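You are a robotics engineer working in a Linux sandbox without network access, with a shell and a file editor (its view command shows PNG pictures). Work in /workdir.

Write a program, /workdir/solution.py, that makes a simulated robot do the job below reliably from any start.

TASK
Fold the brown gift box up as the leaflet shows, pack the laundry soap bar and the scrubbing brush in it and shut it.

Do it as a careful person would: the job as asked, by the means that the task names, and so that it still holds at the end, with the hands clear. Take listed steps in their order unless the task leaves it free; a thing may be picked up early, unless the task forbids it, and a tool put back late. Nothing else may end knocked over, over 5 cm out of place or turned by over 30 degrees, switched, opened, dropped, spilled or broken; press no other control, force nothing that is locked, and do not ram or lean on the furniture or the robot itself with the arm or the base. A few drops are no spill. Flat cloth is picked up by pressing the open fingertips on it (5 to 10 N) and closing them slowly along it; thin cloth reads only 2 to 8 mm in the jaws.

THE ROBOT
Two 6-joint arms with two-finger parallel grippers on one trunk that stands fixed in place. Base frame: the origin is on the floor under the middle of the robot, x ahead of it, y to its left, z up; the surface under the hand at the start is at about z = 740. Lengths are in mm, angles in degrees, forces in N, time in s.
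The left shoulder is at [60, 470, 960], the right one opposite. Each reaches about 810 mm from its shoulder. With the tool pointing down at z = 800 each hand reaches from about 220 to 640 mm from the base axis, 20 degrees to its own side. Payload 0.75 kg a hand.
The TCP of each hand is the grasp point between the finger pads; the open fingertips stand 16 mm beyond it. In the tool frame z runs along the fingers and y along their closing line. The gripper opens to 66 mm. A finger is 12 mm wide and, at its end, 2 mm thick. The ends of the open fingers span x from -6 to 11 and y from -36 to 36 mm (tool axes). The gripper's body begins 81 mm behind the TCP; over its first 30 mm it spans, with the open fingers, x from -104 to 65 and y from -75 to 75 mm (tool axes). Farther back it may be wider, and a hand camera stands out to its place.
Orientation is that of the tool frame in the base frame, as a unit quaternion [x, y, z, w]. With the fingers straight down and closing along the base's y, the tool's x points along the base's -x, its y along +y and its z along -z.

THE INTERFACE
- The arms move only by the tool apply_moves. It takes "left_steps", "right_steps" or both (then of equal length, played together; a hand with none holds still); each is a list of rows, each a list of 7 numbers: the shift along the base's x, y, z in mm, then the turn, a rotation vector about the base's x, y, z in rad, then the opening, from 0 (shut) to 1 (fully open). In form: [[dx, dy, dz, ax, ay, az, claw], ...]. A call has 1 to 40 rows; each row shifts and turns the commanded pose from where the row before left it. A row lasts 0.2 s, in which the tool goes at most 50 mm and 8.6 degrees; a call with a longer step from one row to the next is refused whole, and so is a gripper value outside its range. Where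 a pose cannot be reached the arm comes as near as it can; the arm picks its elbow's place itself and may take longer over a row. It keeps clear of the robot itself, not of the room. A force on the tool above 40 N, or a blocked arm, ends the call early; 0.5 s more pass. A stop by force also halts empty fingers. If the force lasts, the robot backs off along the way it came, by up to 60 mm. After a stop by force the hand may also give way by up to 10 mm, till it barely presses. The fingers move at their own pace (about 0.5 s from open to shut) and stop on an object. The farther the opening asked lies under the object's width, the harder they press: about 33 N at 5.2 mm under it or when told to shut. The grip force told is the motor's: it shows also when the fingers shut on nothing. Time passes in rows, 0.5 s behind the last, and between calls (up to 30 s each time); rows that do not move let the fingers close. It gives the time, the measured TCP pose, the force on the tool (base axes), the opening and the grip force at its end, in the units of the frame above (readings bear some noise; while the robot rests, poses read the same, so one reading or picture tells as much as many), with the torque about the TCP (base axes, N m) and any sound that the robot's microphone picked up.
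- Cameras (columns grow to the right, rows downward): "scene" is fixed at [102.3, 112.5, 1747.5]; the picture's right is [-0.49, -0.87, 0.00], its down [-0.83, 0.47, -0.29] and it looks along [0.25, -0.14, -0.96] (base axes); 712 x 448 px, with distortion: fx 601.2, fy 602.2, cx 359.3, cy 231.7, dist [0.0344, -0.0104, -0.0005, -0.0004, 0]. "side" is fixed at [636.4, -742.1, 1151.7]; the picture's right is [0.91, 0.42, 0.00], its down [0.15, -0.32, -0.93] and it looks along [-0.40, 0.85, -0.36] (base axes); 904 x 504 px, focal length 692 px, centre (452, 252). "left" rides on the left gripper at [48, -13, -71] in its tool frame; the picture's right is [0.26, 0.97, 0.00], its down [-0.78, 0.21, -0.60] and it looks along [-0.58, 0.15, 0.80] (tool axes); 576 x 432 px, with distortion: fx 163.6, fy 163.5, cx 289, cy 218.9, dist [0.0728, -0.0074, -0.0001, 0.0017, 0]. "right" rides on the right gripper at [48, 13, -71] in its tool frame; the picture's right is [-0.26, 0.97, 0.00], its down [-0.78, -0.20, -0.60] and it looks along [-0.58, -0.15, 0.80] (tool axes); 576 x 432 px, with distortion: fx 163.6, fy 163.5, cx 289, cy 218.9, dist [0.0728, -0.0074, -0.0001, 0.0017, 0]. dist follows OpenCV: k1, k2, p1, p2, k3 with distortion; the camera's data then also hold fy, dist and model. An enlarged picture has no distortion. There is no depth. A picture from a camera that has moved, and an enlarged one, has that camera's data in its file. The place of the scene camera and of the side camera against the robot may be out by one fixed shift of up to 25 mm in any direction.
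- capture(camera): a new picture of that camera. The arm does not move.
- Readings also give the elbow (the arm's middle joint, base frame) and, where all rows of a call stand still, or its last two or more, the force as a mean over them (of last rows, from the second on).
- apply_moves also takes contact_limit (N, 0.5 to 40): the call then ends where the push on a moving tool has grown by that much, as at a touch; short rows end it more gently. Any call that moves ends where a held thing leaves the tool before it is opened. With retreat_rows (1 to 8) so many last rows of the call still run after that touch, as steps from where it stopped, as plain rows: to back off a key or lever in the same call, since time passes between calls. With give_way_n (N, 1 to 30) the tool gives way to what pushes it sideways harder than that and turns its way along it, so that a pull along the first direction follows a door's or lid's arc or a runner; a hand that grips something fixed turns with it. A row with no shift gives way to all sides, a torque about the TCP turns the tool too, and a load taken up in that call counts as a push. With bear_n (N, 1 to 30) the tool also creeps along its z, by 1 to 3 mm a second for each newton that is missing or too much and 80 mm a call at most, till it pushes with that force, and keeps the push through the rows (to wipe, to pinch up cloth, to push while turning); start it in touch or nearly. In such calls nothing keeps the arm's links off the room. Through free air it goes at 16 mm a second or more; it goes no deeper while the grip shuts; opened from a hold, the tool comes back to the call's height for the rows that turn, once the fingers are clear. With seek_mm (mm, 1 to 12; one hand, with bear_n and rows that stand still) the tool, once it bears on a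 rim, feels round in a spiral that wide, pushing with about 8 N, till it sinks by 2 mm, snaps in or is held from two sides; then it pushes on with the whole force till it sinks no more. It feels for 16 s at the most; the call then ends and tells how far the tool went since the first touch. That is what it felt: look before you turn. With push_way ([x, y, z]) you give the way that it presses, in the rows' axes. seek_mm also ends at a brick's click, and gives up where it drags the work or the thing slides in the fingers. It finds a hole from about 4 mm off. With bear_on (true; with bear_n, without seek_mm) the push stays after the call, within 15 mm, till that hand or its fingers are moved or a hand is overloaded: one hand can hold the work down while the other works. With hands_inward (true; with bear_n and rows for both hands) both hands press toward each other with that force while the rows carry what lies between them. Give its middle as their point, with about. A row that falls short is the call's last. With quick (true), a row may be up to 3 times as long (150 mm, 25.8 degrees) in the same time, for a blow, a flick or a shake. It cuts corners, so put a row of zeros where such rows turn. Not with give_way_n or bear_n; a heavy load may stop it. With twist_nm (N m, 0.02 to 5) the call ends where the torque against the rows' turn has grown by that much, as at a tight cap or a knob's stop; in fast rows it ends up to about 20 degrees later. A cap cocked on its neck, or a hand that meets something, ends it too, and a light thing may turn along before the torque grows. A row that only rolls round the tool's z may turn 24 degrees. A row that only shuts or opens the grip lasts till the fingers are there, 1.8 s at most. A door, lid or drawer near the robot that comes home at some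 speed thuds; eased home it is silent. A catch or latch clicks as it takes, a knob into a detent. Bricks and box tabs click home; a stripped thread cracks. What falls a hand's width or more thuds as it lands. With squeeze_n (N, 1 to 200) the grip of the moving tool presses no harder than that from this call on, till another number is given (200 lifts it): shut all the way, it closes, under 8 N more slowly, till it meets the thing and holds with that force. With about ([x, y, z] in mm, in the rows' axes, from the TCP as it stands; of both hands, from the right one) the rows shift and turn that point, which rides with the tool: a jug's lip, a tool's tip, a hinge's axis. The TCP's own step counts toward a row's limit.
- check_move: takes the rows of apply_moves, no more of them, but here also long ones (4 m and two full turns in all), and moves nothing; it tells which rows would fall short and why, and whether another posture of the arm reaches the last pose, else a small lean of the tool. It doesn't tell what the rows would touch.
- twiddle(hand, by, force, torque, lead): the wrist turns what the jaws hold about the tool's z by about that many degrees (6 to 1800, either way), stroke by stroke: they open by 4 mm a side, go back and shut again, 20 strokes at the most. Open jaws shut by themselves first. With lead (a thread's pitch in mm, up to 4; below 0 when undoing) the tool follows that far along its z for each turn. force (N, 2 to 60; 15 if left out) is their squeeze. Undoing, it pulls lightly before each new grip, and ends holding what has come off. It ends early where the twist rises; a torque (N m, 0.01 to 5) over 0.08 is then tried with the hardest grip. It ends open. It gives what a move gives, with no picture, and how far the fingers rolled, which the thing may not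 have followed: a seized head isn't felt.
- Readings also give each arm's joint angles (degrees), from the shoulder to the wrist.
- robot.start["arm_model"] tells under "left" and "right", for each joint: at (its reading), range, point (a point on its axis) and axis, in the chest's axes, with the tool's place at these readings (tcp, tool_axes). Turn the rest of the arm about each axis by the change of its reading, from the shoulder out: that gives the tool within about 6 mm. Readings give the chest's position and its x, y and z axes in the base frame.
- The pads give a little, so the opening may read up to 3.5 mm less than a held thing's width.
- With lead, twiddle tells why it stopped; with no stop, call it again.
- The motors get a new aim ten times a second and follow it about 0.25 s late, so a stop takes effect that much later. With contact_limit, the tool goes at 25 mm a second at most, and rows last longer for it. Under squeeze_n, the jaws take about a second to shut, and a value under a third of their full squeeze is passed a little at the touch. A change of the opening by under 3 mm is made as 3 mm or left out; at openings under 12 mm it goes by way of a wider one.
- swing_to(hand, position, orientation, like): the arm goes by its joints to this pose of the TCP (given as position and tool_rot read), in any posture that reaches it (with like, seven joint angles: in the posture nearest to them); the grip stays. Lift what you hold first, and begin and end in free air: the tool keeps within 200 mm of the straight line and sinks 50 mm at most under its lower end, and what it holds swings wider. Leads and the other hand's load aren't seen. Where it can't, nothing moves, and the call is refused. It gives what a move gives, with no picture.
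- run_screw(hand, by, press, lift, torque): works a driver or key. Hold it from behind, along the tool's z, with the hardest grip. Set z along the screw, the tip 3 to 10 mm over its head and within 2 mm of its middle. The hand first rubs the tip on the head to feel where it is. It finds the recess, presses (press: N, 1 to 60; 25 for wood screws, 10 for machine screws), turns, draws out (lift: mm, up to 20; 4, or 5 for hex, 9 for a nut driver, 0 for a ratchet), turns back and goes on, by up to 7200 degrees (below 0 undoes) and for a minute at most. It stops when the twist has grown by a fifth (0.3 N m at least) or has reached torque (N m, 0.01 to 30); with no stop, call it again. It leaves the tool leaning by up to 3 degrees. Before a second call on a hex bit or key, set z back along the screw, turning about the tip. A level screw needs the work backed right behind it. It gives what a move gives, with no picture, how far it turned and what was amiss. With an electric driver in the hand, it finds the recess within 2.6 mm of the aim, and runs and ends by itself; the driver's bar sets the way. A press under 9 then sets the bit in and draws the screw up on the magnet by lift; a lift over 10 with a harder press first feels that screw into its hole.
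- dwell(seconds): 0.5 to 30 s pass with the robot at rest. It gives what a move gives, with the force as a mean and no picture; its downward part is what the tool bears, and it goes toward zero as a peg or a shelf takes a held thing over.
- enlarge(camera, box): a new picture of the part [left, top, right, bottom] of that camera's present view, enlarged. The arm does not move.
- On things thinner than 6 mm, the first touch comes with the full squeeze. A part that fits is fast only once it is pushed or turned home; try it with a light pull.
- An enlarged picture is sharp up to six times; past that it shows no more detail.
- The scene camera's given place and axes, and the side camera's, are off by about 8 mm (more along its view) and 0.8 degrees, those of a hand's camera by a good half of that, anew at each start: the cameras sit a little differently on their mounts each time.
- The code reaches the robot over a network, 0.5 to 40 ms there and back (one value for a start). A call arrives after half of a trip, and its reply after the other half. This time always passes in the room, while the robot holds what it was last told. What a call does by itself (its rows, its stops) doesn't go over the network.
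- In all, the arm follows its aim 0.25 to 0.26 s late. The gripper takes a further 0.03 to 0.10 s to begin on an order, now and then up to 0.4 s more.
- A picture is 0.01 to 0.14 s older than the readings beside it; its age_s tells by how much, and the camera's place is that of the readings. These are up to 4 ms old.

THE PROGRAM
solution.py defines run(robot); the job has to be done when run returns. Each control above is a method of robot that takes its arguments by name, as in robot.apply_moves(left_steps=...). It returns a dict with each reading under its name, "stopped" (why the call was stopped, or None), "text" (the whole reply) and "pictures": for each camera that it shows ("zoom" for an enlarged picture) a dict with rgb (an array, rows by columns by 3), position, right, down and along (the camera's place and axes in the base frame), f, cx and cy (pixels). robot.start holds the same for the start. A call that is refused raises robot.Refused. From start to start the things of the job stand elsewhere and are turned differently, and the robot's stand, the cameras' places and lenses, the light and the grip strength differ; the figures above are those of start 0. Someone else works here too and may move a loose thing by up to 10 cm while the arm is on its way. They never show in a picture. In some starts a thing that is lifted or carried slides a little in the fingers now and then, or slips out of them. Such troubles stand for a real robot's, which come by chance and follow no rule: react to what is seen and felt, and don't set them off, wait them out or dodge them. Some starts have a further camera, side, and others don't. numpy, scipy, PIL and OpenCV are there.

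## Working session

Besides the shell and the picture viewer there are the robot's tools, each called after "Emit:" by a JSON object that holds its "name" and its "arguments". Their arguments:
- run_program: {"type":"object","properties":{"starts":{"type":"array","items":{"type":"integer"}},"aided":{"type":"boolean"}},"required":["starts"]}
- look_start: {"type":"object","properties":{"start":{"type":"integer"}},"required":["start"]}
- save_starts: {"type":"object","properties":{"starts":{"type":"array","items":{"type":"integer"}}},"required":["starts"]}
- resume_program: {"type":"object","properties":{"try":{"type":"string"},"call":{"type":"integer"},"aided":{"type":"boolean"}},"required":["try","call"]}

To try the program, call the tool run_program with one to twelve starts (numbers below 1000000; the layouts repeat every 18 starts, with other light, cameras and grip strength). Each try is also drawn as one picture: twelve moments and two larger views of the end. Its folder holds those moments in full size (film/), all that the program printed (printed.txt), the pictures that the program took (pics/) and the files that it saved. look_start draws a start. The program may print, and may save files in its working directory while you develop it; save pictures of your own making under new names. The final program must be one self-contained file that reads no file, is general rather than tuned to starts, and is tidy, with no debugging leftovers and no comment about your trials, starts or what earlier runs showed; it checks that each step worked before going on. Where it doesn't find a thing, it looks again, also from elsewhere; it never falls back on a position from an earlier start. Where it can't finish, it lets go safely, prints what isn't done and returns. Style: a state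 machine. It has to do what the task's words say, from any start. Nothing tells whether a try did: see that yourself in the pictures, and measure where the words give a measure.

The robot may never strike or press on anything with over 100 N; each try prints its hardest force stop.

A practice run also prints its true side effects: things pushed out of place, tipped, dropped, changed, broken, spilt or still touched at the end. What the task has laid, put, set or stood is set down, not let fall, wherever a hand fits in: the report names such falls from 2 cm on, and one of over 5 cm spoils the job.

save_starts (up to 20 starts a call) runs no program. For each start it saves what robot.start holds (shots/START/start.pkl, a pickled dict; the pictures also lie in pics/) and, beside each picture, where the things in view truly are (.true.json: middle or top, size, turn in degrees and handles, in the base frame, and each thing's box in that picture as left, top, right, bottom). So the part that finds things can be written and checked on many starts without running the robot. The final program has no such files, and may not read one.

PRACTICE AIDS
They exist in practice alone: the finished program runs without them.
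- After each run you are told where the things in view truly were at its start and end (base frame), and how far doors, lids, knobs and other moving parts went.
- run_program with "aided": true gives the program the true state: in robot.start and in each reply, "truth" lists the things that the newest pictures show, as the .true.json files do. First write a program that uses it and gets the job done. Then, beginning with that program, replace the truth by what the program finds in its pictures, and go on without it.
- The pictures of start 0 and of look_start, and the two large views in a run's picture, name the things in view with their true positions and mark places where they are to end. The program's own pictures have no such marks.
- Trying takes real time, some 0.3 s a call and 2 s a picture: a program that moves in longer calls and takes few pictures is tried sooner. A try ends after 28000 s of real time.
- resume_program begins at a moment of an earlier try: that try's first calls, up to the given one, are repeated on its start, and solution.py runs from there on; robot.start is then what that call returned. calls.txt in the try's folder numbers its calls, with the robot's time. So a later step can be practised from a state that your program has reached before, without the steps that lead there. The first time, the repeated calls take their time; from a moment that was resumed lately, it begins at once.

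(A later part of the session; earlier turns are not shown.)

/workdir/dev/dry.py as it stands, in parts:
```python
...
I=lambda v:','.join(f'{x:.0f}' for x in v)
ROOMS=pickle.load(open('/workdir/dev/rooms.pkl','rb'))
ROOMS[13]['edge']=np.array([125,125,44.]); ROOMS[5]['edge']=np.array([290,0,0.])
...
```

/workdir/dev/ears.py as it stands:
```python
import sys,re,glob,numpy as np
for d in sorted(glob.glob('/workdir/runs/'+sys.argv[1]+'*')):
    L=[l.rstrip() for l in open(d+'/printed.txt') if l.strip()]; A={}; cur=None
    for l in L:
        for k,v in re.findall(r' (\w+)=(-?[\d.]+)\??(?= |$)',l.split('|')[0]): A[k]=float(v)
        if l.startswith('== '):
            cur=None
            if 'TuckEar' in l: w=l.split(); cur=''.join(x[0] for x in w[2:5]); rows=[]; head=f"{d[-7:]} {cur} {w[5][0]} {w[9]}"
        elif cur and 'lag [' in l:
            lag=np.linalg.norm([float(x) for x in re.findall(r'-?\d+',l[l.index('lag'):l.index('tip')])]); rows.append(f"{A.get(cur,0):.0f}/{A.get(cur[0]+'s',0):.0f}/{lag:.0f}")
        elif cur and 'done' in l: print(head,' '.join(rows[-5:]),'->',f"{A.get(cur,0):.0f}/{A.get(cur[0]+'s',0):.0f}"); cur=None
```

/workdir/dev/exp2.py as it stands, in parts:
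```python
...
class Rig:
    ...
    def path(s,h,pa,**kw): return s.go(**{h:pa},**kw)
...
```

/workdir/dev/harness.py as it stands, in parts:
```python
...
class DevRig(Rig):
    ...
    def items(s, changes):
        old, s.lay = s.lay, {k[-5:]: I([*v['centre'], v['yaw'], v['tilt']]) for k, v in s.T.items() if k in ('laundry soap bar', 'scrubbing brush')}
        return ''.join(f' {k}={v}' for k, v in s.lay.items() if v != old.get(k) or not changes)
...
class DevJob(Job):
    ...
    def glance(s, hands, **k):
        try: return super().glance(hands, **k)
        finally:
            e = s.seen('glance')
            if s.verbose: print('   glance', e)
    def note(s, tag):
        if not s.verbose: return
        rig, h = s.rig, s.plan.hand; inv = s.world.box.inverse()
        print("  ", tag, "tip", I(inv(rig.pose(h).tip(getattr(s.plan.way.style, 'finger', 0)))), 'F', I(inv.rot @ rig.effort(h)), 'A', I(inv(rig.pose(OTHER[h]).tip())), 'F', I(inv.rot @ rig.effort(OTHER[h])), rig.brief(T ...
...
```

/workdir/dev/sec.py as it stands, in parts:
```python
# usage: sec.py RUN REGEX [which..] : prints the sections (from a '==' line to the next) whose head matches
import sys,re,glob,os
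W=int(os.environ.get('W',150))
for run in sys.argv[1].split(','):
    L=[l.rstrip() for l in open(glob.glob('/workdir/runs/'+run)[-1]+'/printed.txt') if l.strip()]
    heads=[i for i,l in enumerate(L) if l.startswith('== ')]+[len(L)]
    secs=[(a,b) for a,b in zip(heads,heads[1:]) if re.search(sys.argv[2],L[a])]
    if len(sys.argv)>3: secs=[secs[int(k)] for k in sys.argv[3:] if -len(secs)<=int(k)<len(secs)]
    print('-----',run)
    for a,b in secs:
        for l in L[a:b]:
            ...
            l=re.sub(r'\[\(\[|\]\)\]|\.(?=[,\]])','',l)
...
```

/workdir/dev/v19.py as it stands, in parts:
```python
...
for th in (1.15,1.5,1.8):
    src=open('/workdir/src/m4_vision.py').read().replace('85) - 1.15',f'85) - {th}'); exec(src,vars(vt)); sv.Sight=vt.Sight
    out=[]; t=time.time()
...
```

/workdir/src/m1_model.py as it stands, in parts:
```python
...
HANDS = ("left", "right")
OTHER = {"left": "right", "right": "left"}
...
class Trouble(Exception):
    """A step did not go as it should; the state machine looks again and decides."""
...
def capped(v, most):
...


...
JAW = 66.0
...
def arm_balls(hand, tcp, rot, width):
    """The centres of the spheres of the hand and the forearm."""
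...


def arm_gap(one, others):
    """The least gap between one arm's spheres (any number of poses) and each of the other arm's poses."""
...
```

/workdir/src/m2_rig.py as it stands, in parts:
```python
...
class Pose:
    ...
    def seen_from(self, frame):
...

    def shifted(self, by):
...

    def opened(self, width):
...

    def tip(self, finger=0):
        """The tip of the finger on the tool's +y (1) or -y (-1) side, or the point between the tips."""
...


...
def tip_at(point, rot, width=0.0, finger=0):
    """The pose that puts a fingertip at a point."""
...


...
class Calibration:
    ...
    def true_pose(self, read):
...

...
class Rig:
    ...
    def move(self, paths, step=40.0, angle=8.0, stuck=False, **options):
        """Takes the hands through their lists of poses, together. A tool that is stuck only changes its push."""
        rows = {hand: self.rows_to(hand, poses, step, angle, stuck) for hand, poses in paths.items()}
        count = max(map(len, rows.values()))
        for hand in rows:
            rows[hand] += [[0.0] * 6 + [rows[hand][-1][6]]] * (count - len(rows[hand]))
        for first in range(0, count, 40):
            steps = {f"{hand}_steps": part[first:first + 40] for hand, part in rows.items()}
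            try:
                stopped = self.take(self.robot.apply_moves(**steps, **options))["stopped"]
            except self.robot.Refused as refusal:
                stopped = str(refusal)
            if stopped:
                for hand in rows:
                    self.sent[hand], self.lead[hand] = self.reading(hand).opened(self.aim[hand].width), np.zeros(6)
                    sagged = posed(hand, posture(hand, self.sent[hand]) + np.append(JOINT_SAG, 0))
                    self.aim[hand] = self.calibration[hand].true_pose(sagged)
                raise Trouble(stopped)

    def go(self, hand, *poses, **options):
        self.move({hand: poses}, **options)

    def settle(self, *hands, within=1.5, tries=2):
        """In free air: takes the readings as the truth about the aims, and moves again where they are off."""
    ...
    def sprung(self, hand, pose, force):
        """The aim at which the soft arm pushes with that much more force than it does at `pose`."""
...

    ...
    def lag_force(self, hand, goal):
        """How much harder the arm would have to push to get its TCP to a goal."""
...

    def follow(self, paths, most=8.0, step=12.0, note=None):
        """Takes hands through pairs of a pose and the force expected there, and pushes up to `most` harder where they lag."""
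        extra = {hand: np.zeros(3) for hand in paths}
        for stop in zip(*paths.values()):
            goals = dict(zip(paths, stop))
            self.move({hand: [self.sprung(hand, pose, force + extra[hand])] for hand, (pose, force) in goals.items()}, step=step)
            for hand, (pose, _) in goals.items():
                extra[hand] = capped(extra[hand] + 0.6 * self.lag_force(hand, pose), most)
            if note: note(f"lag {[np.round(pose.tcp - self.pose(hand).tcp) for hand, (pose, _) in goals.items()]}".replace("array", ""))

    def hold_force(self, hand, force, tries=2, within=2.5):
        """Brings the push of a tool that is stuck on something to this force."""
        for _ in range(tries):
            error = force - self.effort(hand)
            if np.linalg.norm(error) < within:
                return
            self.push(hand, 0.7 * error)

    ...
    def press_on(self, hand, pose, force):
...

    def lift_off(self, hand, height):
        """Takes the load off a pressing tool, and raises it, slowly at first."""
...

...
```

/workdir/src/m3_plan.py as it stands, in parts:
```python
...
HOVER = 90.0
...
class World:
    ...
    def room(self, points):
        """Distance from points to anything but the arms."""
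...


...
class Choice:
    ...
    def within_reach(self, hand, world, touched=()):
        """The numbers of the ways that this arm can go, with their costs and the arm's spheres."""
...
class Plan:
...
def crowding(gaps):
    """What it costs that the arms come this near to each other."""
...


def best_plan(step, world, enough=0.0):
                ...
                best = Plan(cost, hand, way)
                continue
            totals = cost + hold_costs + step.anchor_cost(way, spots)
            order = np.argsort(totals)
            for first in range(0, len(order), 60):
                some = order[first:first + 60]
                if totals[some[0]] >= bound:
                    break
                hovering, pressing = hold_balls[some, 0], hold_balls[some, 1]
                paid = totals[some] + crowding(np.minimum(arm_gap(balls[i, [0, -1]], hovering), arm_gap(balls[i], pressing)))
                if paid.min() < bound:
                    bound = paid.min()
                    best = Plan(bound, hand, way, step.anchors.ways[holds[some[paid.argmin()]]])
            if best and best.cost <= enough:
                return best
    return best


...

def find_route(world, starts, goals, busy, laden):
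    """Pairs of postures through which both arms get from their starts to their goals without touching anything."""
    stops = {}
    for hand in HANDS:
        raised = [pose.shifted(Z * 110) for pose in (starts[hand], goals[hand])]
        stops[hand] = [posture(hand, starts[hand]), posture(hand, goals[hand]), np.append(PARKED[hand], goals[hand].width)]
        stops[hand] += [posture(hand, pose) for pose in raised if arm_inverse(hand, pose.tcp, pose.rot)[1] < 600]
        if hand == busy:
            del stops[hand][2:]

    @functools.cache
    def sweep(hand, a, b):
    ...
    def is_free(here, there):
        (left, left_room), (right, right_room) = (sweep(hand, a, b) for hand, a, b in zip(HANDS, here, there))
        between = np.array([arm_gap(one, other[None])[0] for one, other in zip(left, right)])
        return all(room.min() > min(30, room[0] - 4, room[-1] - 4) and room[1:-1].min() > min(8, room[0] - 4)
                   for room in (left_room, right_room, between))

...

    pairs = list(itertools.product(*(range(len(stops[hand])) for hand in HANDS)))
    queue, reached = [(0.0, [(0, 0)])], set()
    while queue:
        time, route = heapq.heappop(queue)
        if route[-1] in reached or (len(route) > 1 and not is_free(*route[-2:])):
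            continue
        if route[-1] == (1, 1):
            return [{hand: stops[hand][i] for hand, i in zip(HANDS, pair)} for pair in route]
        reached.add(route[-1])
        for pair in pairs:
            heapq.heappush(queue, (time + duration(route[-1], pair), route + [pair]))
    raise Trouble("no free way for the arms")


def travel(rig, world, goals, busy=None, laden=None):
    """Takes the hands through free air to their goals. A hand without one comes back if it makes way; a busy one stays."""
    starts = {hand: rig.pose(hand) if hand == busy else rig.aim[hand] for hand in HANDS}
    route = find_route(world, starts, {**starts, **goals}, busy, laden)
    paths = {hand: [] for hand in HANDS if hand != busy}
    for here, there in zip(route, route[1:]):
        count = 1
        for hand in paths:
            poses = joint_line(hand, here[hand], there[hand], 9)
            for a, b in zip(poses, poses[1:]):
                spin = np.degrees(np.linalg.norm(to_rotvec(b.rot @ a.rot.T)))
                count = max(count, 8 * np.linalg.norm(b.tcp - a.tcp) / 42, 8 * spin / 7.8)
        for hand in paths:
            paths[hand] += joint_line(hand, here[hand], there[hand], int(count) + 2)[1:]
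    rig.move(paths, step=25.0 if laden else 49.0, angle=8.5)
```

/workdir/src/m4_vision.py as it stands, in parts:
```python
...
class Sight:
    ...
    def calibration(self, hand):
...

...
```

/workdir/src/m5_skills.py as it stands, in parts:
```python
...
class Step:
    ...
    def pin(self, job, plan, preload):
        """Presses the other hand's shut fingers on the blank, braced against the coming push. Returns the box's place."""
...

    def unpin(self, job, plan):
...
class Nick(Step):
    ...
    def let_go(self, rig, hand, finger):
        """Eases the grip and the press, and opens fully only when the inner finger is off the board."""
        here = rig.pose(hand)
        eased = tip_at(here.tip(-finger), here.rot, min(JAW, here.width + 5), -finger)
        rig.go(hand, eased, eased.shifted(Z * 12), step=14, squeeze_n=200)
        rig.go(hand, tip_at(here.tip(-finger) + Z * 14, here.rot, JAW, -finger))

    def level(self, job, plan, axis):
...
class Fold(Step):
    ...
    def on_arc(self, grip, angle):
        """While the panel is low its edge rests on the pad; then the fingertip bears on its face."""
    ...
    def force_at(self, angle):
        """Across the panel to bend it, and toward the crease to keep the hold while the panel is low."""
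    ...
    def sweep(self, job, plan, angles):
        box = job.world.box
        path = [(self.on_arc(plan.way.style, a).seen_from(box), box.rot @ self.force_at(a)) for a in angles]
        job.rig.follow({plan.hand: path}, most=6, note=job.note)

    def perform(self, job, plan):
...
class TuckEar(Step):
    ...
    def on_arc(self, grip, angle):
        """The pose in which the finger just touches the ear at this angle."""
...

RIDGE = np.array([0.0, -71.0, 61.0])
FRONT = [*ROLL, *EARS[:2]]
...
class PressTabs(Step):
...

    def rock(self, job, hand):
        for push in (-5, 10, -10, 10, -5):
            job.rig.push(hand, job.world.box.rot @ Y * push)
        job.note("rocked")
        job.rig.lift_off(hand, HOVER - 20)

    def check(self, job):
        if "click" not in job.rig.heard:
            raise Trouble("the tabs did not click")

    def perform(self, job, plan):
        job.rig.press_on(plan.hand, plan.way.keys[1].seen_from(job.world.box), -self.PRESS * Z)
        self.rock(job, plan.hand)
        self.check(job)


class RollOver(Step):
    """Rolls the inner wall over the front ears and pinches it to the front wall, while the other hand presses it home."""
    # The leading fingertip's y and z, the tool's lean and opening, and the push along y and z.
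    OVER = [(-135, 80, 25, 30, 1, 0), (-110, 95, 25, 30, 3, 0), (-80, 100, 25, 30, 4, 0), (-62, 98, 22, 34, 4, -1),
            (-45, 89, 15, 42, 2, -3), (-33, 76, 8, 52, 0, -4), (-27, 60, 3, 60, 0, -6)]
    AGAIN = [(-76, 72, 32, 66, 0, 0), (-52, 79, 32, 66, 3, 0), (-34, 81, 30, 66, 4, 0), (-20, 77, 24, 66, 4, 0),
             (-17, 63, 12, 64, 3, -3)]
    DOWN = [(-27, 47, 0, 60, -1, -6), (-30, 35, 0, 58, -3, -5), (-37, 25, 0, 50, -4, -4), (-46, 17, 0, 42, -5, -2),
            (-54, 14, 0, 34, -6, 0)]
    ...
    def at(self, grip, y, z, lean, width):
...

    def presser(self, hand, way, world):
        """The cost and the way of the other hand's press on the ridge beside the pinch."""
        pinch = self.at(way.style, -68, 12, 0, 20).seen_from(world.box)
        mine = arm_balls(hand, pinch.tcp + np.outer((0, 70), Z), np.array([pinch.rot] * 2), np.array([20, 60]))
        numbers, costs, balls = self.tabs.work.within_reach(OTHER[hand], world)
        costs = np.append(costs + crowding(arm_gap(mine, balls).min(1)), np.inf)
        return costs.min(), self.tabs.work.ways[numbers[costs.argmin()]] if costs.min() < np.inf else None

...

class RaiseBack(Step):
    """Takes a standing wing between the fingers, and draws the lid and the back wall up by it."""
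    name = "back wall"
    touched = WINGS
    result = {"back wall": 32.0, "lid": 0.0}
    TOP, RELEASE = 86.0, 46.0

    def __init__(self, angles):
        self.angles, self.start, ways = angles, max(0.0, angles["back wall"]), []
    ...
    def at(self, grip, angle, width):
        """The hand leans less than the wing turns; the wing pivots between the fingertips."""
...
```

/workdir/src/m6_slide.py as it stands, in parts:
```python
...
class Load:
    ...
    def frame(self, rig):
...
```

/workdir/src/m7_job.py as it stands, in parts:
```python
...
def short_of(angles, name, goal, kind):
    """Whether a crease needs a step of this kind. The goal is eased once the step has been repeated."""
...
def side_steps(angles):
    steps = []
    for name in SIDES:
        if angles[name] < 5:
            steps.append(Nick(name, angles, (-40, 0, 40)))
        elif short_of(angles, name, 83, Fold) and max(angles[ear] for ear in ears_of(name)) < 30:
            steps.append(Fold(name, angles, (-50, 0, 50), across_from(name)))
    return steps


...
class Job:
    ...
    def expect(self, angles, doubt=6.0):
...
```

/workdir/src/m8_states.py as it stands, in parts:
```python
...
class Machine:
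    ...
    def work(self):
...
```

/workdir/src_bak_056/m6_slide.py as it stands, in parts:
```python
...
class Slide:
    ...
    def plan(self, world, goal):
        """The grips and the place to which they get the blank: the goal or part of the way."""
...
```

```bash
cd /workdir; cat src/m6_slide.py
```

```text
# ---------------------------------------------------------------- moving the box and the things

class Carry(Step):
    """Moves the box over the table by one of its standing walls."""
    name = "box"
    touched = [*SIDES, *ROLL]
    OPENING = 36.0
    LIFT = 6.0

    def __init__(self, world, places):
        angles, ways = world.angles, []
        self.places = places
        motions = [world.box.inverse() @ on_table(place) for place in places[3::3]]
        walls = [side for side in SIDES if angles[side] > 65] + ["front wall"] * bool(angles["tabs"])
        for wall, offset, finger, lean, sideways in itertools.product(walls, (-38, 0, 38), (1, -1), (-10, 0, 10), SIDEWAYS):
            hinge = hinge_of(wall)
            point = hinge.point(angles[wall], 36, offset) + Y * 3.4 * (wall == "front wall")
            hold = tip_at(point, hinge.facing(finger, lean, sideways), self.OPENING)
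            keys = [hold, *(hold.seen_from(motion) for motion in motions)]
            cost = (sideways / 30) ** 2 + (lean / 12) ** 2 + abs(offset) / 150
            ways.append(Way(cost, [keys[0].shifted(Z * 65), *keys, keys[-1].shifted(Z * 65)]))
        self.work = Choice(ways, [(1, angles)], self.touched)

    def perform(self, job, plan):
        rig, hand, hold = job.rig, plan.hand, plan.way.keys[1]
        rig.go(hand, hold.seen_from(job.world.box), step=25)
        rig.settle(hand, within=2, tries=1)
        rig.go(hand, *[rig.aim[hand].opened(0)] * 4)
        path = [hold.seen_from(on_table(place)).opened(0).shifted(Z * self.LIFT) for place in self.places]
        job.expect_box(self.places[-1], doubt=25)
        rig.go(hand, *path, step=14, angle=4)
        rig.go(hand, path[-1].shifted(-Z * (self.LIFT - 2)))
        job.note("carried")
        here = rig.aim[hand].opened(self.OPENING)
        rig.go(hand, here, here, here.shifted(Z * 65), step=22)


class Drag(Step):
    """Slides the flat blank or a loose thing straight over the table, under one pressing fingertip."""
    PRESS = 14.0

    def __init__(self, name, world, spots, shift):
        self.name, self.touched, self.shift = name, [name], shift
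        along = shift @ world.box.rot
        ways = [Way(way.cost, [*way.keys, *(key.shifted(along) for key in way.keys[::-1])], way.style)
                for way in anchor_ways(spots, (0, 15, 28, 38, 45))]
        self.work = Choice(ways, [(1, world.angles)])

    def surcharge(self, hand, way, world):
        """The finger needs the table under it."""
        ends = world.edge.inverse()(world.box(way.style) + np.outer((0, 1), self.shift))
        return 0.0 if ends[:, 0].min() > 30 else np.inf

    def perform(self, job, plan):
        rig, hand, extra = job.rig, plan.hand, -self.PRESS * Z
        rig.press_on(hand, plan.way.keys[1].seen_from(job.world.box), extra)
        start, drag = rig.pose(hand).opened(0), unit(self.shift) * self.PRESS / 2
        if self.name == "box":
            job.expect_box(job.world.box.flat() + self.shift, doubt=15)
        else:
            job.world.things[self.name] = Frame(np.eye(3), self.shift) @ job.world.things[self.name]
        for share in np.linspace(0, 1, int(np.linalg.norm(self.shift) / 22) + 2)[1:]:
            pose = start.shifted(self.shift * share)
            rig.go(hand, rig.sprung(hand, pose, extra + drag), step=8)
            level = pose.shifted(Z * (rig.pose(hand).tcp - pose.tcp)[2])
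            sideways = capped((extra + 0.4 * rig.lag_force(hand, level)) * (1, 1, 0), 6)
            extra = sideways + Z * (extra[2] - 0.5 * (self.PRESS + rig.effort(hand)[2]))
            job.note("drag")
        rig.lift_off(hand, HOVER - 20)


def line_of_places(start, goal, count):
    return start + np.outer(np.linspace(0, 1, count), [*(goal - start)[:2], wrap(goal[2] - start[2])])


def plan_move(world, goal):
    """A step that takes the box to the goal, or as far toward it as one hand can, with its plan; or None."""
    here, standing = world.box.flat(), max(world.angles[side] for side in SIDES) > 65
    for share in (1, 0.7, 0.45, 0.25):
        places = line_of_places(here, line_of_places(here, goal, 21)[int(20 * share)], 13)
        if standing:
            step = Carry(world, places)
        else:
            spots = lying(grid((-50, 0, 50), (-105, -40, 0, 40, 105, 205)), world.angles)
            step = Drag("box", world, spots, (places[-1] - here) * (1, 1, 0))
        plan = best_plan(step, world, TRIFLING)
        if plan and plan.cost < BEARABLE + 2:
            return step, plan
    return None


def rim_points(angles):
    """Points along the edges of all panels, in the box frame."""
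    points = []
    for name, frame in panel_frames(angles).items():
        corners = np.pad(PANELS[name].outline, ((0, 0), (0, 1)))
        for a, b in zip(corners, np.roll(corners, 1, 0)):
            points.extend(frame(np.linspace(a, b, int(np.linalg.norm(b - a) / 40) + 1, endpoint=False)))
    return np.array(points)


def room_at(world, rim, places):
    """How much room the box has round it at each of these places, and before it would tip off the table."""
    c, s = cosd(places[:, 2:]), sind(places[:, 2:])
    points = np.vstack([rim, rim.mean(0)])
    points = np.stack([places[:, :1] + c * points[:, 0] - s * points[:, 1], places[:, 1:2] + s * points[:, 0] + c * points[:, 1],
                       TABLE_Z + points[:, 2] + 0 * c], -1)
    middles = np.stack([points[:, -1], np.pad(places[:, :2], ((0, 0), (0, 1)))], 1)
    return np.minimum(world.distance(points, berth=0).min(1), world.edge.inverse()(middles)[..., 0].min(1) - 45)


def choose_place(world, now, later, most):
    """A place for the box where one of the steps `now` and as many as may be of `later` can be done; or None."""
    here, rim = world.box.flat(), rim_points(world.angles)
    least = min(12.0, room_at(world, rim, here[None])[0] - 1)
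    turnable = max(world.angles[side] for side in SIDES) > 65

    def distance(places):
        return np.hypot(*(places - here).T[:2]) / 200 + abs(wrap(places[..., 2] - here[2])) / 60

    def burden(place, bound):
        there, total = replace(world, box=on_table(place)), distance(place)
        if total > bound or room_at(world, rim, line_of_places(here, place, 16)).min() < least:
            return np.inf
        if not any(plan_cost(step, there) < most for step in now):
            return np.inf
        for step, weight in later:
            total += weight * (plan_cost(step, there) - TRIFLING)
            if total > bound:
                return np.inf
        return total if plan_move(world, place) else np.inf

    def best_of(places, best, bound):
        places = places[room_at(world, rim, places) > 20]
        for place in places[np.argsort(distance(places))]:
            if (total := burden(place, bound)) < bound:
                best, bound = place, total
        return best, bound

    if turnable:
        coarse = itertools.product(range(300, 620, 45), range(-300, 301, 60), range(0, 360, 18))
    else:
        coarse = itertools.product(range(260, 640, 20), range(-320, 321, 30), here[2:])
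    nudges = np.array(list(itertools.product((-22, 0, 22), (-30, 0, 30), (-9, 0, 9) if turnable else (0,))), float)
    best, bound = best_of(np.vstack([list(coarse), here + 2 * nudges]), None, np.inf)
    return None if best is None else best_of(best + nudges, best, bound)[0]


SLOTS = {"soap bar": np.array([33.0, 5.0, BOARD]), "brush": np.array([-33.0, 5.0, BOARD])}


@functools.cache
def grasps():
    """Ways to take a thing across its width, in its own frame. Two in a row differ by half a turn."""
    ways = []
    for along, across, half in itertools.product(range(-42, 43, 7), (-12, -6, 0, 6, 12), (0, 180)):
        hold = tip_at(Z * 13, turn(Z, half) @ turn(X, across) @ turn(Y, along) @ tool_axes(-Z, Y), JAW)
        ways.append(Way((along / 35) ** 2 + (across / 12) ** 2, [hold.shifted(Z * 95), hold], len(ways) // 2))
    return Choice(ways, [])


def grasp_costs(name, hand, world, mind_box=True):
    """For each kind of grasp of a loose thing that this arm can reach, its cost and its way."""
    numbers, costs, balls = grasps().within_reach(hand, replace(world, box=world.things[name]), [name])
    if mind_box:
        costs = np.where((box_distance(world.box.inverse()(balls), world.angles) - ARM_RADII).min((1, 2)) > 3, costs, np.inf)
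    return {grasps().ways[numbers[i]].style: (costs[i], grasps().ways[numbers[i]]) for i in np.argsort(-costs)}


def within_grasp(name, world):
    """Whether an arm could pick a loose thing up where it lies, if the box were out of the way."""
    return any(cost < 2.2 for hand in HANDS for cost, _ in grasp_costs(name, hand, world, mind_box=False).values())


def rim_of(name):
    """Points round the foot of a loose thing."""
    return np.array(list(itertools.product(np.linspace(-0.5, 0.5, 5), (-0.5, 0.5), [0.05]))) * SIZES[name]


def room_beside(name, world, points):
    """How far points of a loose thing are from the box and all else on the table."""
    return min(world.distance(points, [name], berth=0).min(), box_distance(world.box.inverse()(points), world.angles).min())


def plan_fetch(name, world):
    """A step that drags a loose thing to where an arm can pick it up, with its plan; or None."""
    thing, to_box = world.things[name], world.box.inverse()
    spots = [to_box(thing((x, 0, SIZES[name][2]))) for x in (0, -18, 18)]
    for length, heading in itertools.product((60, 90, 120, 160, 200), range(0, 360, 20)):
        shift = turn(Z, heading) @ X * length
        swept = thing(rim_of(name)) + np.linspace(0.15, 1, 7)[:, None, None] * shift
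        roomy = room_beside(name, world, swept) > 10 and room_beside(name, world, swept[-1]) > 28
        moved = replace(world, things={**world.things, name: Frame(thing.rot, thing.origin + shift)})
        if roomy and world.edge.inverse()(swept)[..., 0].min() > 15 and within_grasp(name, moved):
            step = Drag(name, world, spots, shift)
            if plan := best_plan(step, world, TRIFLING):
                return step, plan
    return None


@dataclass
class Load:
    """A thing between the fingers, with the pose in which it was taken and where it lay then."""
    name: str
    hand: str
    taken_at: Pose
    lay_at: Frame

    def frame(self, rig):
        now = rig.pose(self.hand)
        return Frame(now.rot, now.tcp) @ Frame(self.taken_at.rot, self.taken_at.tcp).inverse() @ self.lay_at

    def is_held(self, rig):
        return abs(rig.pose(self.hand).width - SIZES[self.name][1] + 1) < 7

    def check(self, rig):
        if not self.is_held(rig):
            raise Trouble(f"the {self.name} is not between the fingers")

    def set_down(self, job, pose):
        """Lowers the thing until it is borne, and opens the fingers just clear of it."""
        rig = job.rig
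        rig.touch(self.hand, pose.opened(0))
        self.check(rig)
        here = rig.pose(self.hand)
        if here.tcp[2] - pose.tcp[2] > 9:
            raise Trouble(f"the {self.name} has come down on something")
        here = here.opened(here.width + 8)
        rig.go(self.hand, here, here, squeeze_n=200)
        job.load = None

    def put_back(self, job):
        rig = job.rig
        here = rig.pose(self.hand).opened(0)
        rig.go(self.hand, here.shifted(Z * max(0, self.taken_at.tcp[2] + 95 - here.tcp[2])), step=20)
        travel(rig, job.world, {self.hand: self.taken_at.shifted(Z * 95).opened(0)}, laden=self.hand)
        self.set_down(job, self.taken_at)
        job.world.things[self.name] = self.lay_at


class Transfer(Step):
    """Picks a loose thing up across its width, and sets it down at a place given in the box frame."""
    SQUEEZE = 14.0

    def __init__(self, name, angles, place, known=None):
        self.name, self.touched, self.place = name, [name], place
        ways = [Way(0.0, [key.seen_from(place).opened(SIZES[name][1] + 6) for key in way.keys], way.style) for way in grasps().ways]
        self.work = Choice(ways, [(1, angles)])
        self.known = {} if known is None else known

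    def grasp(self, hand, way, world):
        key = hand, *world.box.flat()
            self.known[key] = grasp_costs(self.name, hand, world) if self.name in world.things else {}
        return self.known[key].get(way.style, (np.inf, None))

    def surcharge(self, hand, way, world):
        return self.grasp(hand, way, world)[0]

    def approach(self, plan, world):
        self.pick = self.grasp(plan.hand, plan.way, world)[1]
        return {plan.hand: self.pick.keys[0].seen_from(world.things[self.name])}

    def look(self, job, plan):
        job.spot(self.name, plan.hand)

    def pick_up(self, job, hand):
        rig = job.rig
        above, hold = (key.seen_from(job.world.things[self.name]) for key in self.pick.keys)
        rig.go(hand, above, hold.shifted(Z * 32), step=25)
        rig.settle(hand, within=2, tries=1)
        rig.go(hand, hold, step=12)
        if rig.pose(hand).tcp[2] - hold.tcp[2] > 7:
            raise Trouble(f"a finger has landed on the {self.name}")
        rig.go(hand, hold.opened(0), squeeze_n=self.SQUEEZE)
        job.note(f"gripped {rig.pose(hand).width:.1f}")
        job.load = Load(self.name, hand, rig.pose(hand), job.world.things.pop(self.name))
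        job.load.check(rig)
        rig.go(hand, above.opened(0), step=20)
        job.load.check(rig)

    def put_down(self, job, plan):
        job.load.set_down(job, plan.way.keys[1].seen_from(job.world.box))
        job.world.things[self.name] = job.world.box @ self.place

    def perform(self, job, plan):
        rig, hand = job.rig, plan.hand
        self.pick_up(job, hand)
        travel(rig, job.world, {hand: plan.way.keys[0].seen_from(job.world.box).opened(0)}, laden=hand)
        job.load.check(rig)
        self.put_down(job, plan)
        rig.go(hand, rig.aim[hand].shifted(Z * 95), step=22)


class Pack(Transfer):
    """Sets a loose thing down in its half of the box."""

    def __init__(self, name, angles):
        super().__init__(name, angles, Frame(turn(Z, 90), SLOTS[name]))
        self.result = {name: 1}

    def put_down(self, job, plan):
        job.load.set_down(job, plan.way.keys[1].seen_from(job.glance([plan.hand])))
        job.expect(self.result)


def from_work(points):
    """How far points lie from the middle of the place that both arms reach well."""
    return np.linalg.norm(points[..., :2] - (440, 20), axis=-1)


def plan_park(name, world):
    """A step that sets a loose thing down well away from the work, with its plan; or None."""
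    thing, known = world.things[name], {}
    spots = np.array(list(itertools.product(range(240, 740, 16), range(-560, 561, 16), [TABLE_Z])))
    depth, along, _ = world.edge.inverse()(spots).T
    inboard = np.min([depth, along - world.ends[0], world.ends[1] - along], 0)
    spots = spots[(inboard > 46) & (from_work(spots) > from_work(thing.origin) + 40)]
    order = np.argsort(0.1 * np.linalg.norm(spots - thing.origin, axis=1) - np.minimum(from_work(spots), 400))
    hands = [hand for hand in HANDS if any(cost < EASY for cost, _ in grasp_costs(name, hand, world).values())]
    for spot, hand, aslant in itertools.product(spots[order], hands, (0, 180, 30, 210, -30, 150)):
        way = (spot - SHOULDER[hand])[:2]
        place = on_table([*spot[:2], np.degrees(np.arctan2(*way[::-1])) + aslant])
        if 260 < np.hypot(*way) < 665 and room_beside(name, world, place(rim_of(name))) > 22:
            step = Transfer(name, world.angles, world.box.inverse() @ place, known)
            if (plan := best_plan(step, world, TRIFLING)) and plan.cost < EASY - 0.5:
                return step, plan
    return None
```

```bash
cd /workdir; python3 dev/ears.py 068 2>&1 | cut -c1-170 | head -50; W=150 python3 dev/sec.py 068_start1 'TuckEar left'
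```

```text
_start0 rbe l -1,-2,-10 99/91/2 135/86/3 172/81/2 172/81/21 172/81/21 -> 97/81
_start0 lbe r 3,0,-9 25/88/5 50/91/5 60/92/4 60/93/13 60/95/29 -> 38/78
_start0 lbe r 2,-3,-9 102/88/3 136/82/5 172/82/8 172/80/29 172/82/29 -> 98/81
_start0 rfe l -5,0,-9 68/89/9 90/85/9 153/71/1 172/50/4 172/50/2 -> 93/68
_start0 lfe r 2,3,-9 86/85/3 116/85/3 148/73/6 172/68/7 172/64/2 -> 91/71
_start1 rbe l -1,-2,-10 95/88/4 131/82/4 172/82/4 172/82/19 172/82/19 -> 97/82
_start1 lfe r 3,2,-9 83/89/4 124/88/7 166/77/6 172/71/27 172/44/6 -> 94/64
_start1 rfe l -2,1,-10 81/90/4 108/87/5 146/75/4 172/64/6 172/61/1 -> 91/69
_start1 lbe r -0,-3,-9 100/80/7 124/72/7 154/62/6 172/60/1 172/57/1 -> 92/65
start11 rfe l -1,2,-10 84/90/4 108/85/6 165/82/2 172/76/21 172/47/4 -> 93/69
start11 lbe r 1,-2,-10 108/90/4 141/82/7 172/82/3 172/82/22 172/82/23 -> 97/81
start11 lfe l 1,2,-10 91/86/4 118/81/4 154/68/2 172/48/4 172/46/2 -> 92/68
start11 rbe r -0,-3,-9 101/86/7 124/81/7 154/69/4 172/66/3 172/60/3 -> 91/70
start12 rbe l -1,-2,-10 93/89/6 127/86/5 171/81/4 172/81/21 172/81/21 -> 96/80
start12 lfe r 4,2,-9 76/90/9 128/86/6 172/82/5 172/73/23 172/73/23 -> 96/82
start12 lbe r 2,-1,-10 86/92/6 140/89/7 164/70/5 172/56/5 172/56/5 -> 92/74
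start12 rfe r -2,3,-9 84/83/6 119/83/5 153/74/5 172/59/3 172/56/2 -> 92/68
start14 rbe l -1,-2,-10 102/92/4 135/86/3 157/66/3 172/58/2 172/56/2 -> 93/68
start14 lfe r 5,0,-9 68/91/6 74/91/12 168/82/3 172/77/26 172/77/26 -> 96/81
start14 lbe r 3,0,-9 83/92/5 90/92/15 163/71/13 172/50/1 172/48/3 -> 93/69
start14 rfe r -2,3,-9 80/85/3 114/82/4 149/71/5 172/56/2 172/52/3 -> 92/69
start17 rfe l -1,2,-10 84/85/2 113/83/4 150/82/3 172/82/6 172/82/4 -> 92/82
_start3 rbe l -1,-2,-10 89/86/6 124/84/6 171/81/4 172/81/19 172/81/19 -> 96/80
_start3 lfe r 4,2,-9 77/92/6 127/86/6 172/82/5 172/72/26 172/72/23 -> 96/82
_start3 lbe r 2,-1,-10 99/92/2 142/88/7 167/71/8 172/51/4 172/49/4 -> 95/74
_start3 rfe r -2,3,-9 87/84/5 120/84/4 153/71/5 172/53/2 172/51/4 -> 93/68
_start8 lfe r 1,2,-10 92/88/2 118/82/7 168/82/3 172/73/20 172/62/5 -> 94/71
_start8 rbe l -1,-2,-10 91/88/4 132/87/5 172/80/5 172/80/20 172/79/20 -> 96/79
_start8 lbe l 1,-2,-10 90/86/5 117/84/3 149/72/1 172/68/4 172/67/4 -> 91/69
_start8 rfe r -2,4,-9 90/86/6 124/80/9 153/70/7 172/60/3 172/58/2 -> 92/69
----- 068_start1
== TuckEar left front ear right cost 2.8 z 3,2,-9 tip -97,-108,24 anchor 50,25,3 0,0,-10
 glance err 5,-1,-0
 glance err 4,-1,-0
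 lag -5, 2, -4 tip -103,-121,21 F 5,1,-2 A 52,24,3 F -0,1,-20 t=280 #208 (406,109,41) lfe=-10
 lag -0, -0, -2 tip -86,-118,22 F 8,1,-2 A 52,24,3 F 0,0,-21 t=281 #209 (406,109,41) lfe=14
 lag 3, -2, -1 tip -69,-108,21 F 9,3,-2 A 52,24,3 F -0,1,-19 t=282 #210 (406,109,41) ls=87 lfe=42
 lag 8, -4, 1 tip -57,-92,19 F 8,3,-2 A 52,24,3 F -0,1,-20 t=283 #211 (406,109,41) ls=89 lfe=74
 lag 4, -0, 2 tip -51,-87,20 F 9,3,-1 A 52,24,3 F -0,1,-20 t=284 #212 (406,109,41) lfe=83
 lag 2, 2, 6 tip -50,-71,25 F -2,-0,3 A 52,24,3 F -0,1,-18 t=285 #213 (406,109,41) ls=88 lfe=124
 lag -5, 3, 1 tip -74,-47,34 F -12,-0,2 A 52,24,4 F -1,-0,-20 t=286 #214 (406,109,41) ls=77 lfe=166
 lag -22, 6, -15 tip -82,-49,36 F -11,2,-6 A 50,23,4 F 2,-2,-22 t=287 #215 (405,107,41^1) ls=71 lfe=172 lbe=-24 rs=83
 lag -2, 5, 3 tip -98,-35,19 F -2,3,-3 A 49,23,3 F 1,-2,-22 t=288 #216 (404,107,41) bw=0.7 l=-0.9 ls=44 lbe=-3.8 rs=84
 done t=296 #222 (404,107,41) fw=0.7 l=-0.8 ls=64 lfe=94 lbe=-8.6 rs=84 rfe=-34? rbe=97 | err 6,-1,-0
== TuckEar left back ear right cost 3.1 z -0,-3,-9 tip -112,90,5 anchor 25,-25,3 -2,1,-10
 glance err 7,-1,0
 glance err 6,-1,-0
 lag 8, -8, 0 tip -106,117,11 F -2,7,4 A 25,-25,5 F -1,-0,-23 t=402 #287 (430,101,126) lbe=-3.6
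 lag 1, -1, -0 tip -84,117,21 F -0,0,4 A 25,-25,5 F 0,-0,-22 t=403 #288 (430,101,126) ls=79 lbe=18
 lag -3, 1, -3 tip -69,107,25 F 4,-6,-1 A 25,-25,5 F 0,-1,-21 t=404 #289 (430,101,126) ls=84 lbe=44
 lag -4, 2, -1 tip -55,92,21 F 4,-8,-2 A 25,-25,5 F 0,-1,-21 t=405 #290 (430,101,126) ls=89 lbe=73
 lag -5, 5, 1 tip -54,75,21 F 2,-8,-2 A 25,-25,5 F 1,0,-21 t=406 #291 (430,101,126) ls=80 lbe=100
 lag -5, 5, 2 tip -60,58,26 F 3,-8,-1 A 25,-25,5 F 1,-1,-20 t=407 #292 (430,101,126) ls=72 lbe=124
 lag -3, 4, 3 tip -78,39,28 F 3,-10,-1 A 25,-25,5 F 1,-1,-22 t=408 #293 (430,101,126) ls=62 lbe=154
 lag 0, -1, 1 tip -90,29,22 F 1,-8,-3 A 25,-25,5 F 1,-1,-19 t=409 #294 (430,101,126) ls=60 lbe=172
 lag 0, 1, 1 tip -91,30,21 F -5,9,2 A 25,-25,5 F 1,0,-22 t=409 #295 (430,101,126) ls=57
 done t=419 #301 (430,101,126) ls=65 lfe=94 lbe=92 rs=86 rfe=91 rbe=97 | err 7,-1,0
```

```bash
cd /workdir; cat > /tmp/ed1.py <<'EOF'
import re
def sub(path, old, new, count=1):
    s = open(path).read()
    assert s.count(old) >= 1, (path, old[:70])
    assert count != 1 or s.count(old) == 1, (path, 'many', old[:70])
    open(path, 'w').write(s.replace(old, new))
def between(path, a, b, new):
    s = open(path).read(); i = s.index(a); j = s.index(b, i)
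    open(path, 'w').write(s[:i] + new + s[j:])
R, P, K, S, J = ['/workdir/src/' + n for n in ('m2_rig.py', 'm3_plan.py', 'm5_skills.py', 'm6_slide.py', 'm7_job.py')]
V, M = '/workdir/src/m4_vision.py', '/workdir/src/m8_states.py'
EOF
cp /tmp/ed1.py dev/ed.py
cat > /tmp/e.py <<'EOF'
import sys; sys.path.insert(0, '/workdir/dev')
from ed import *
# ---- rig
sub(R, """                    self.aim[hand] = self.calibration[hand].true_pose(sagged)
                raise Trouble(stopped)
""", """                    self.aim[hand] = self.calibration[hand].true_pose(sagged)
                if "left the tool" in stopped and all(len(poses) == 1 for poses in paths.values()):
                    return self.move(paths, step, angle, stuck, **options)
                raise Trouble(stopped)
""")
between(R, "    def follow(self", "    def hold_force", '''    def lag(self, hand, goal):
        return np.linalg.norm(goal.tcp - self.pose(hand).tcp)

    def follow(self, stops, most=8.0, step=12.0, note=None):
        """Goes through stops that give each hand a pose and the force expected there. A hand that lags pushes up to `most` harder."""
        extra = dict.fromkeys(HANDS, np.zeros(3))
        for goals in stops:
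            self.move({hand: [self.sprung(hand, pose, force + extra[hand])] for hand, (pose, force) in goals.items()}, step=step)
            for hand, (pose, _) in goals.items():
                extra[hand] = capped(extra[hand] + 0.6 * self.lag_force(hand, pose), most)
            if note: note("lag " + " / ".join(",".join(f"{v:.0f}" for v in pose.tcp - self.pose(hand).tcp) for hand, (pose, _) in goals.items()))

''')
# ---- planning
sub(P, """                hovering, pressing = hold_balls[some, 0], hold_balls[some, 1]
                paid = totals[some] + crowding(np.minimum(arm_gap(balls[i, [0, -1]], hovering), arm_gap(balls[i], pressing)))
""", """                hovering, *pressing = hold_balls[some].swapaxes(0, 1)
                gaps = [arm_gap(balls[i, [0, -1]], hovering), *(arm_gap(balls[i], key) for key in pressing)]
                paid = totals[some] + crowding(np.min(gaps, axis=0))
""")
sub(P, """        return all(room.min() > min(30, room[0] - 4, room[-1] - 4) and room[1:-1].min() > min(8, room[0] - 4)
""", """        return all(room.min() > min(30, *room[[0, -1]] - 4, *room[[0, -1]] * 0.6) and room[1:-1].min() > min(8, room[0] - 4)
""")
# ---- skills
sub(K, """        path = [(self.on_arc(plan.way.style, a).seen_from(box), box.rot @ self.force_at(a)) for a in angles]
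        job.rig.follow({plan.hand: path}, most=6, note=job.note)
""", """        stops = ({plan.hand: (self.on_arc(plan.way.style, a).seen_from(box), box.rot @ self.force_at(a))} for a in angles)
        job.rig.follow(stops, most=6, note=job.note)
""")
sub(K, """        rig.go(hand, eased, eased.shifted(Z * 12), step=14, squeeze_n=200)
        rig.go(hand, tip_at(here.tip(-finger) + Z * 14, here.rot, JAW, -finger))
""", """        rig.go(hand, eased, eased.shifted(Z * 12), step=14)
        rig.go(hand, tip_at(here.tip(-finger) + Z * 14, here.rot, JAW, -finger), squeeze_n=200)
""")
between(K, """    def perform(self, job, plan):
        rig, hand, grip = job.rig, plan.hand, plan.way.style
        box = self.pin(job, plan, np.zeros(3))
        rig.go(hand, plan.way.keys[1].seen_from(box), step=25)
        rig.settle(hand, within=3, tries=1)
        angles = np.linspace(self.start, self.LAST""", "RIDGE = np.array", '''    def sweep(self, job, plan):
        """The stops of the finger. They end early where the ear goes no further."""
        box, grip = job.world.box, plan.way.style
        for self.reached in (*np.linspace(self.start, 142, int((142 - self.start) / 28) + 2)[1:], 158, self.LAST):
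            pose = self.on_arc(grip, self.reached).seen_from(box)
            yield {plan.hand: (pose, box.rot @ self.frame(grip, self.reached).rot[:, 2] * 3)}
            if job.rig.lag(plan.hand, pose) > 17:
                return

    def perform(self, job, plan):
        rig, hand, grip = job.rig, plan.hand, plan.way.style
        box = self.pin(job, plan, np.zeros(3))
        rig.go(hand, plan.way.keys[1].seen_from(box), step=25)
        rig.settle(hand, within=3, tries=1)
        rig.follow(self.sweep(job, plan), most=4, note=job.note)
        back = [self.on_arc(grip, a).seen_from(box) for a in np.minimum((140, 115, 95), self.reached - np.array([25, 40, 55]))]
        rig.go(hand, *back, back[-1].shifted(Z * 65), step=20)
        self.unpin(job, plan)


''')
between(K, "    def rock(self, job, hand):", "class RollOver", '''    def rock(self, job, hand):
        for push in (-5, 10, -10, 10, -5):
            job.rig.push(hand, job.world.box.rot @ Y * push)
        job.note("rocked")

    def check(self, job):
        if "click" not in job.rig.heard:
            raise Trouble("the tabs did not click")

    def perform(self, job, plan):
        job.rig.press_on(plan.hand, plan.way.keys[1].seen_from(job.world.box), -self.PRESS * Z)
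        self.rock(job, plan.hand)
        job.rig.lift_off(plan.hand, HOVER - 20)
        self.check(job)


''')
between(K, "    def presser(self, hand, way, world):", "class RaiseBack", '''    def pressers(self, hand, pinch, world):
        """The ways in which the other hand can press on the ridge beside the pinch, with their costs, cheapest first."""
        mine = arm_balls(hand, pinch.tcp + np.outer((0, 70), Z), np.array([pinch.rot] * 2), np.array([20, 60]))
        numbers, costs, balls = self.tabs.work.within_reach(OTHER[hand], world)
        costs = costs + crowding(arm_gap(mine, balls).min(1))
        return [(costs[i], self.tabs.work.ways[numbers[i]]) for i in np.argsort(costs) if costs[i] < np.inf]

    def surcharge(self, hand, way, world):
        pressers = self.pressers(hand, self.at(way.style, -68, 12, 0, 20).seen_from(world.box), world)
        return pressers[0][0] / 2 if pressers else np.inf

    def roll(self, job, plan):
        rig, hand, grip, box = job.rig, plan.hand, plan.way.style, job.world.box
        rig.go(hand, plan.way.keys[1].seen_from(box), step=25)
        rig.settle(hand, within=3, tries=1)
        stops = ({hand: (self.at(grip, *row[:4]).seen_from(box), box.rot @ (0, *row[4:]))} for row in self.path[1:])
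        rig.follow(stops, most=6, note=job.note)

    def pinch(self, job, plan):
        """Draws the inner wall in until it is upright, with the tabs over their slots."""
        rig, hand, box = job.rig, plan.hand, job.world.box
        pose = self.at(plan.way.style, -60, 14, 0, 0).seen_from(box).shifted(box.rot @ Y * -9)
        rig.go(hand, rig.sprung(hand, pose, box.rot @ (0, -4, 2)), step=12)
        for force in ((-7, 5), (-3, 2), (-11, 6), (-4, 2), (-13, 7)):
            rig.hold_force(hand, box.rot @ (0, *force), tries=1, within=0)
            job.note(f"pinch {rig.pose(hand).width:.1f}")
            if rig.pose(hand).width < 10:
                break
        if rig.pose(hand).width > 14:
            raise Trouble("the inner wall did not come upright")
        rig.hold_force(hand, -4 * Z, tries=1)
        job.expect(self.pinched)

    def press_ridge(self, job, plan):
        rig, other, world = job.rig, OTHER[plan.hand], job.world
        self.unpin(job, plan)
        for _, press in self.pressers(plan.hand, rig.pose(plan.hand), world)[:40:3]:
            if route := find_route(rig, world, {other: press.keys[0].seen_from(world.box)}, busy=plan.hand):
                go_along(rig, route)
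                rig.settle(other, within=3, tries=1)
                return rig.press_on(other, press.keys[1].seen_from(job.glance([other], slid=3.0)), -self.tabs.PRESS * Z)
        raise Trouble("the other hand cannot get at the ridge")

    def latch(self, job, plan):
        """Eases the pinch by degrees, so that the inner wall slides down before it can spring away from the slots."""
        rig, hand, other = job.rig, plan.hand, OTHER[plan.hand]
        job.note("pressed")
        for squeeze in (9, 6, 4):
            if "click" not in rig.heard:
                rig.go(hand, *[rig.aim[hand]] * 3, stuck=True, squeeze_n=squeeze)
                job.note(f"eased {rig.pose(hand).width:.1f} {rig.reply[hand + '_grasp_force']}")
            if "click" not in rig.heard:
                self.tabs.rock(job, other)
        here = rig.pose(hand)
        rig.go(hand, *[rig.aim[hand].opened(here.width + 5)] * 2, stuck=True, squeeze_n=200)
        rig.go(hand, here.opened(26))
        self.tabs.rock(job, other)

    def let_go(self, job, plan):
        """Opens wide, or else an inner wall that springs back would hook the box to the hand."""
        rig, finger, here = job.rig, plan.way.style.finger, job.rig.pose(plan.hand)
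        wide = tip_at(here.tip(finger) + job.world.box.rot @ (0, -9, 3), here.rot, 30 if "click" in rig.heard else 62, finger)
        rig.go(plan.hand, wide, squeeze_n=200, step=16)
        rig.go(plan.hand, wide, wide.shifted(Z * 75), step=16)

    def perform(self, job, plan):
        self.pin(job, plan, -Y * 3)
        self.roll(job, plan)
        try:
            for phase in (self.pinch, self.press_ridge, self.latch):
                phase(job, plan)
        finally:
            self.let_go(job, plan)
        self.unpin(job, plan)
        self.tabs.check(job)


''')
sub(P, '''def find_route(world, starts, goals, busy, laden):
    """Pairs of postures through which both arms get from their starts to their goals without touching anything."""
    stops = {}
''', '''def find_route(rig, world, goals, busy=None, laden=None):
    """Postures through which the arms get to their goals without touching anything, or None.

    A hand without a goal comes back if it makes way; a busy one stays.
    """
    starts = {hand: rig.pose(hand) if hand == busy else rig.aim[hand] for hand in HANDS}
    goals, stops = {**starts, **goals}, {}
''')
sub(P, """            return [{hand: stops[hand][i] for hand, i in zip(HANDS, pair)} for pair in route]
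""", """            return [{hand: stops[hand][i] for hand, i in zip(HANDS, pair) if hand != busy} for pair in route]
""")
between(P, '''    raise Trouble("no free way for the arms")''', "    for here, there in zip(route, route[1:]):", '''    return None


def go_along(rig, route, step=49.0):
    paths = {hand: [] for hand in route[0]}
''')
sub(P, """    rig.move(paths, step=25.0 if laden else 49.0, angle=8.5)
""", '''    rig.move(paths, step=step, angle=8.5)


def travel(rig, world, goals, laden=None):
    """Takes the hands through free air to their goals."""
    if not (route := find_route(rig, world, goals, laden=laden)):
        raise Trouble("no free way for the arms")
    go_along(rig, route, 25.0 if laden else 49.0)
''')
sub(J, 'short_of(angles, name, 83, Fold) and', 'short_of(angles, name, 86, Fold) and')
EOF
python3 /tmp/e.py; grep -n "def arm_gap" -A8 src/m1_model.py; grep -n "def hand_balls" -B22 -A16 src/m1_model.py; grep -n "FINGER_CORNERS =\|FINGER_EDGES =" -A2 src/m1_model.py; grep -n "travel\|find_route" dev/dry3.py dev/harness.py
```

```text
263:def arm_gap(one, others):
264-    """The least gap between one arm's spheres (any number of poses) and each of the other arm's poses."""
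265-    a = one.reshape(-1, 3).astype(np.float32) - np.float32([400, 0, 800])
266-    b = others.astype(np.float32) - np.float32([400, 0, 800])
267-    square = (b * b).sum(-1)[..., None] + (a * a).sum(-1) - 2 * b @ a.T
268-    gaps = np.sqrt(np.maximum(square, 0)) - np.resize(ARM_RADII, len(a)).astype(np.float32)
269-    return (gaps.min(-1) - ARM_RADII).min(-1)
226-    upper = upper - np.radians(ELBOW_OFFSET)
227-    q = np.stack([s * azimuth, upper, fore - upper, s * np.arctan2(m[..., 1, 2], m[..., 0, 2]),
228-                  np.arccos(np.clip(m[..., 2, 2], -1, 1)), s * np.arctan2(m[..., 2, 1], -m[..., 2, 0])], -1)
229-    return np.degrees(q), stretch, wrist, wrist - axes[..., 2, :] * FOREARM
230-
231-
232-# The corners of a fingertip, from the middle of its pad, and the edges that run from them toward the hand.
233-FINGER_CORNERS = np.array([(x, y, 0.0) for x in (-6, 6) for y in (0, 2)])
234-FINGER_EDGES = np.array([(x, y, -1.0) for x in (-0.34, 0.34) for y in (0.1, 0.45)])
235-
236-# The hand as spheres (x, y, z, radius) in the tool frame. A finger's y counts from its pad's tip.
237-FINGER_BALLS = np.array([(2, 4.5, -2, 9), (-4, 9, -20, 11), (7, 9, -20, 11), (-13, 15, -46, 14), (15, 15, -46, 14),
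238-                         (0, 17, -66, 18)], float)
239-BODY_BALLS = np.array([*[(x, y, -88, 18) for x in (-9, 9) for y in (-63, -32, 32, 63)], (0, 0, -90, 24),
240-                       (48, 0, -86, 19), (-18, 0, -116, 34), (-60, 0, -122, 18), (-86, 0, -116, 26),
241-                       (-104, 0, -106, 26), (0, 0, -155, 36), (0, 0, -200, 38)], float)
242-FOREARM_BALLS = np.linspace(0.17, 1, 6)
243-HAND_RADII = np.concatenate([FINGER_BALLS[:, 3], FINGER_BALLS[:, 3], BODY_BALLS[:, 3]])
244-ARM_RADII = np.concatenate([HAND_RADII, np.full(len(FOREARM_BALLS), 36.0)])
245-FINGER_COUNT = 2 * len(FINGER_BALLS)
246-
247-
248:def hand_balls(tcp, rot, width):
249-    """The centres of the hand's spheres for arrays of poses and openings."""
250-    side = np.concatenate([np.ones(len(FINGER_BALLS)), -np.ones(len(FINGER_BALLS)), np.zeros(len(BODY_BALLS))])
251-    local = np.concatenate([FINGER_BALLS[:, :3], FINGER_BALLS[:, :3] * (1, -1, 1), BODY_BALLS[:, :3]])
252-    local = local + np.multiply.outer(np.multiply.outer(np.asarray(width) / 2, side), Y)
253-    return local @ np.swapaxes(rot, -1, -2) + tcp[..., None, :]
254-
255-
256-def arm_balls(hand, tcp, rot, width):
257-    """The centres of the spheres of the hand and the forearm."""
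258-    _, _, wrist, elbow = arm_inverse(hand, tcp, rot)
259-    forearm = wrist[..., None, :] + (elbow - wrist)[..., None, :] * FOREARM_BALLS[:, None]
260-    return np.concatenate([hand_balls(tcp, rot, width), forearm], -2)
261-
262-
263-def arm_gap(one, others):
264-    """The least gap between one arm's spheres (any number of poses) and each of the other arm's poses."""
233:FINGER_CORNERS = np.array([(x, y, 0.0) for x in (-6, 6) for y in (0, 2)])
234:FINGER_EDGES = np.array([(x, y, -1.0) for x in (-0.34, 0.34) for y in (0.1, 0.45)])
235-
236-# The hand as spheres (x, y, z, radius) in the tool frame. A finger's y counts from its pad's tip.
```

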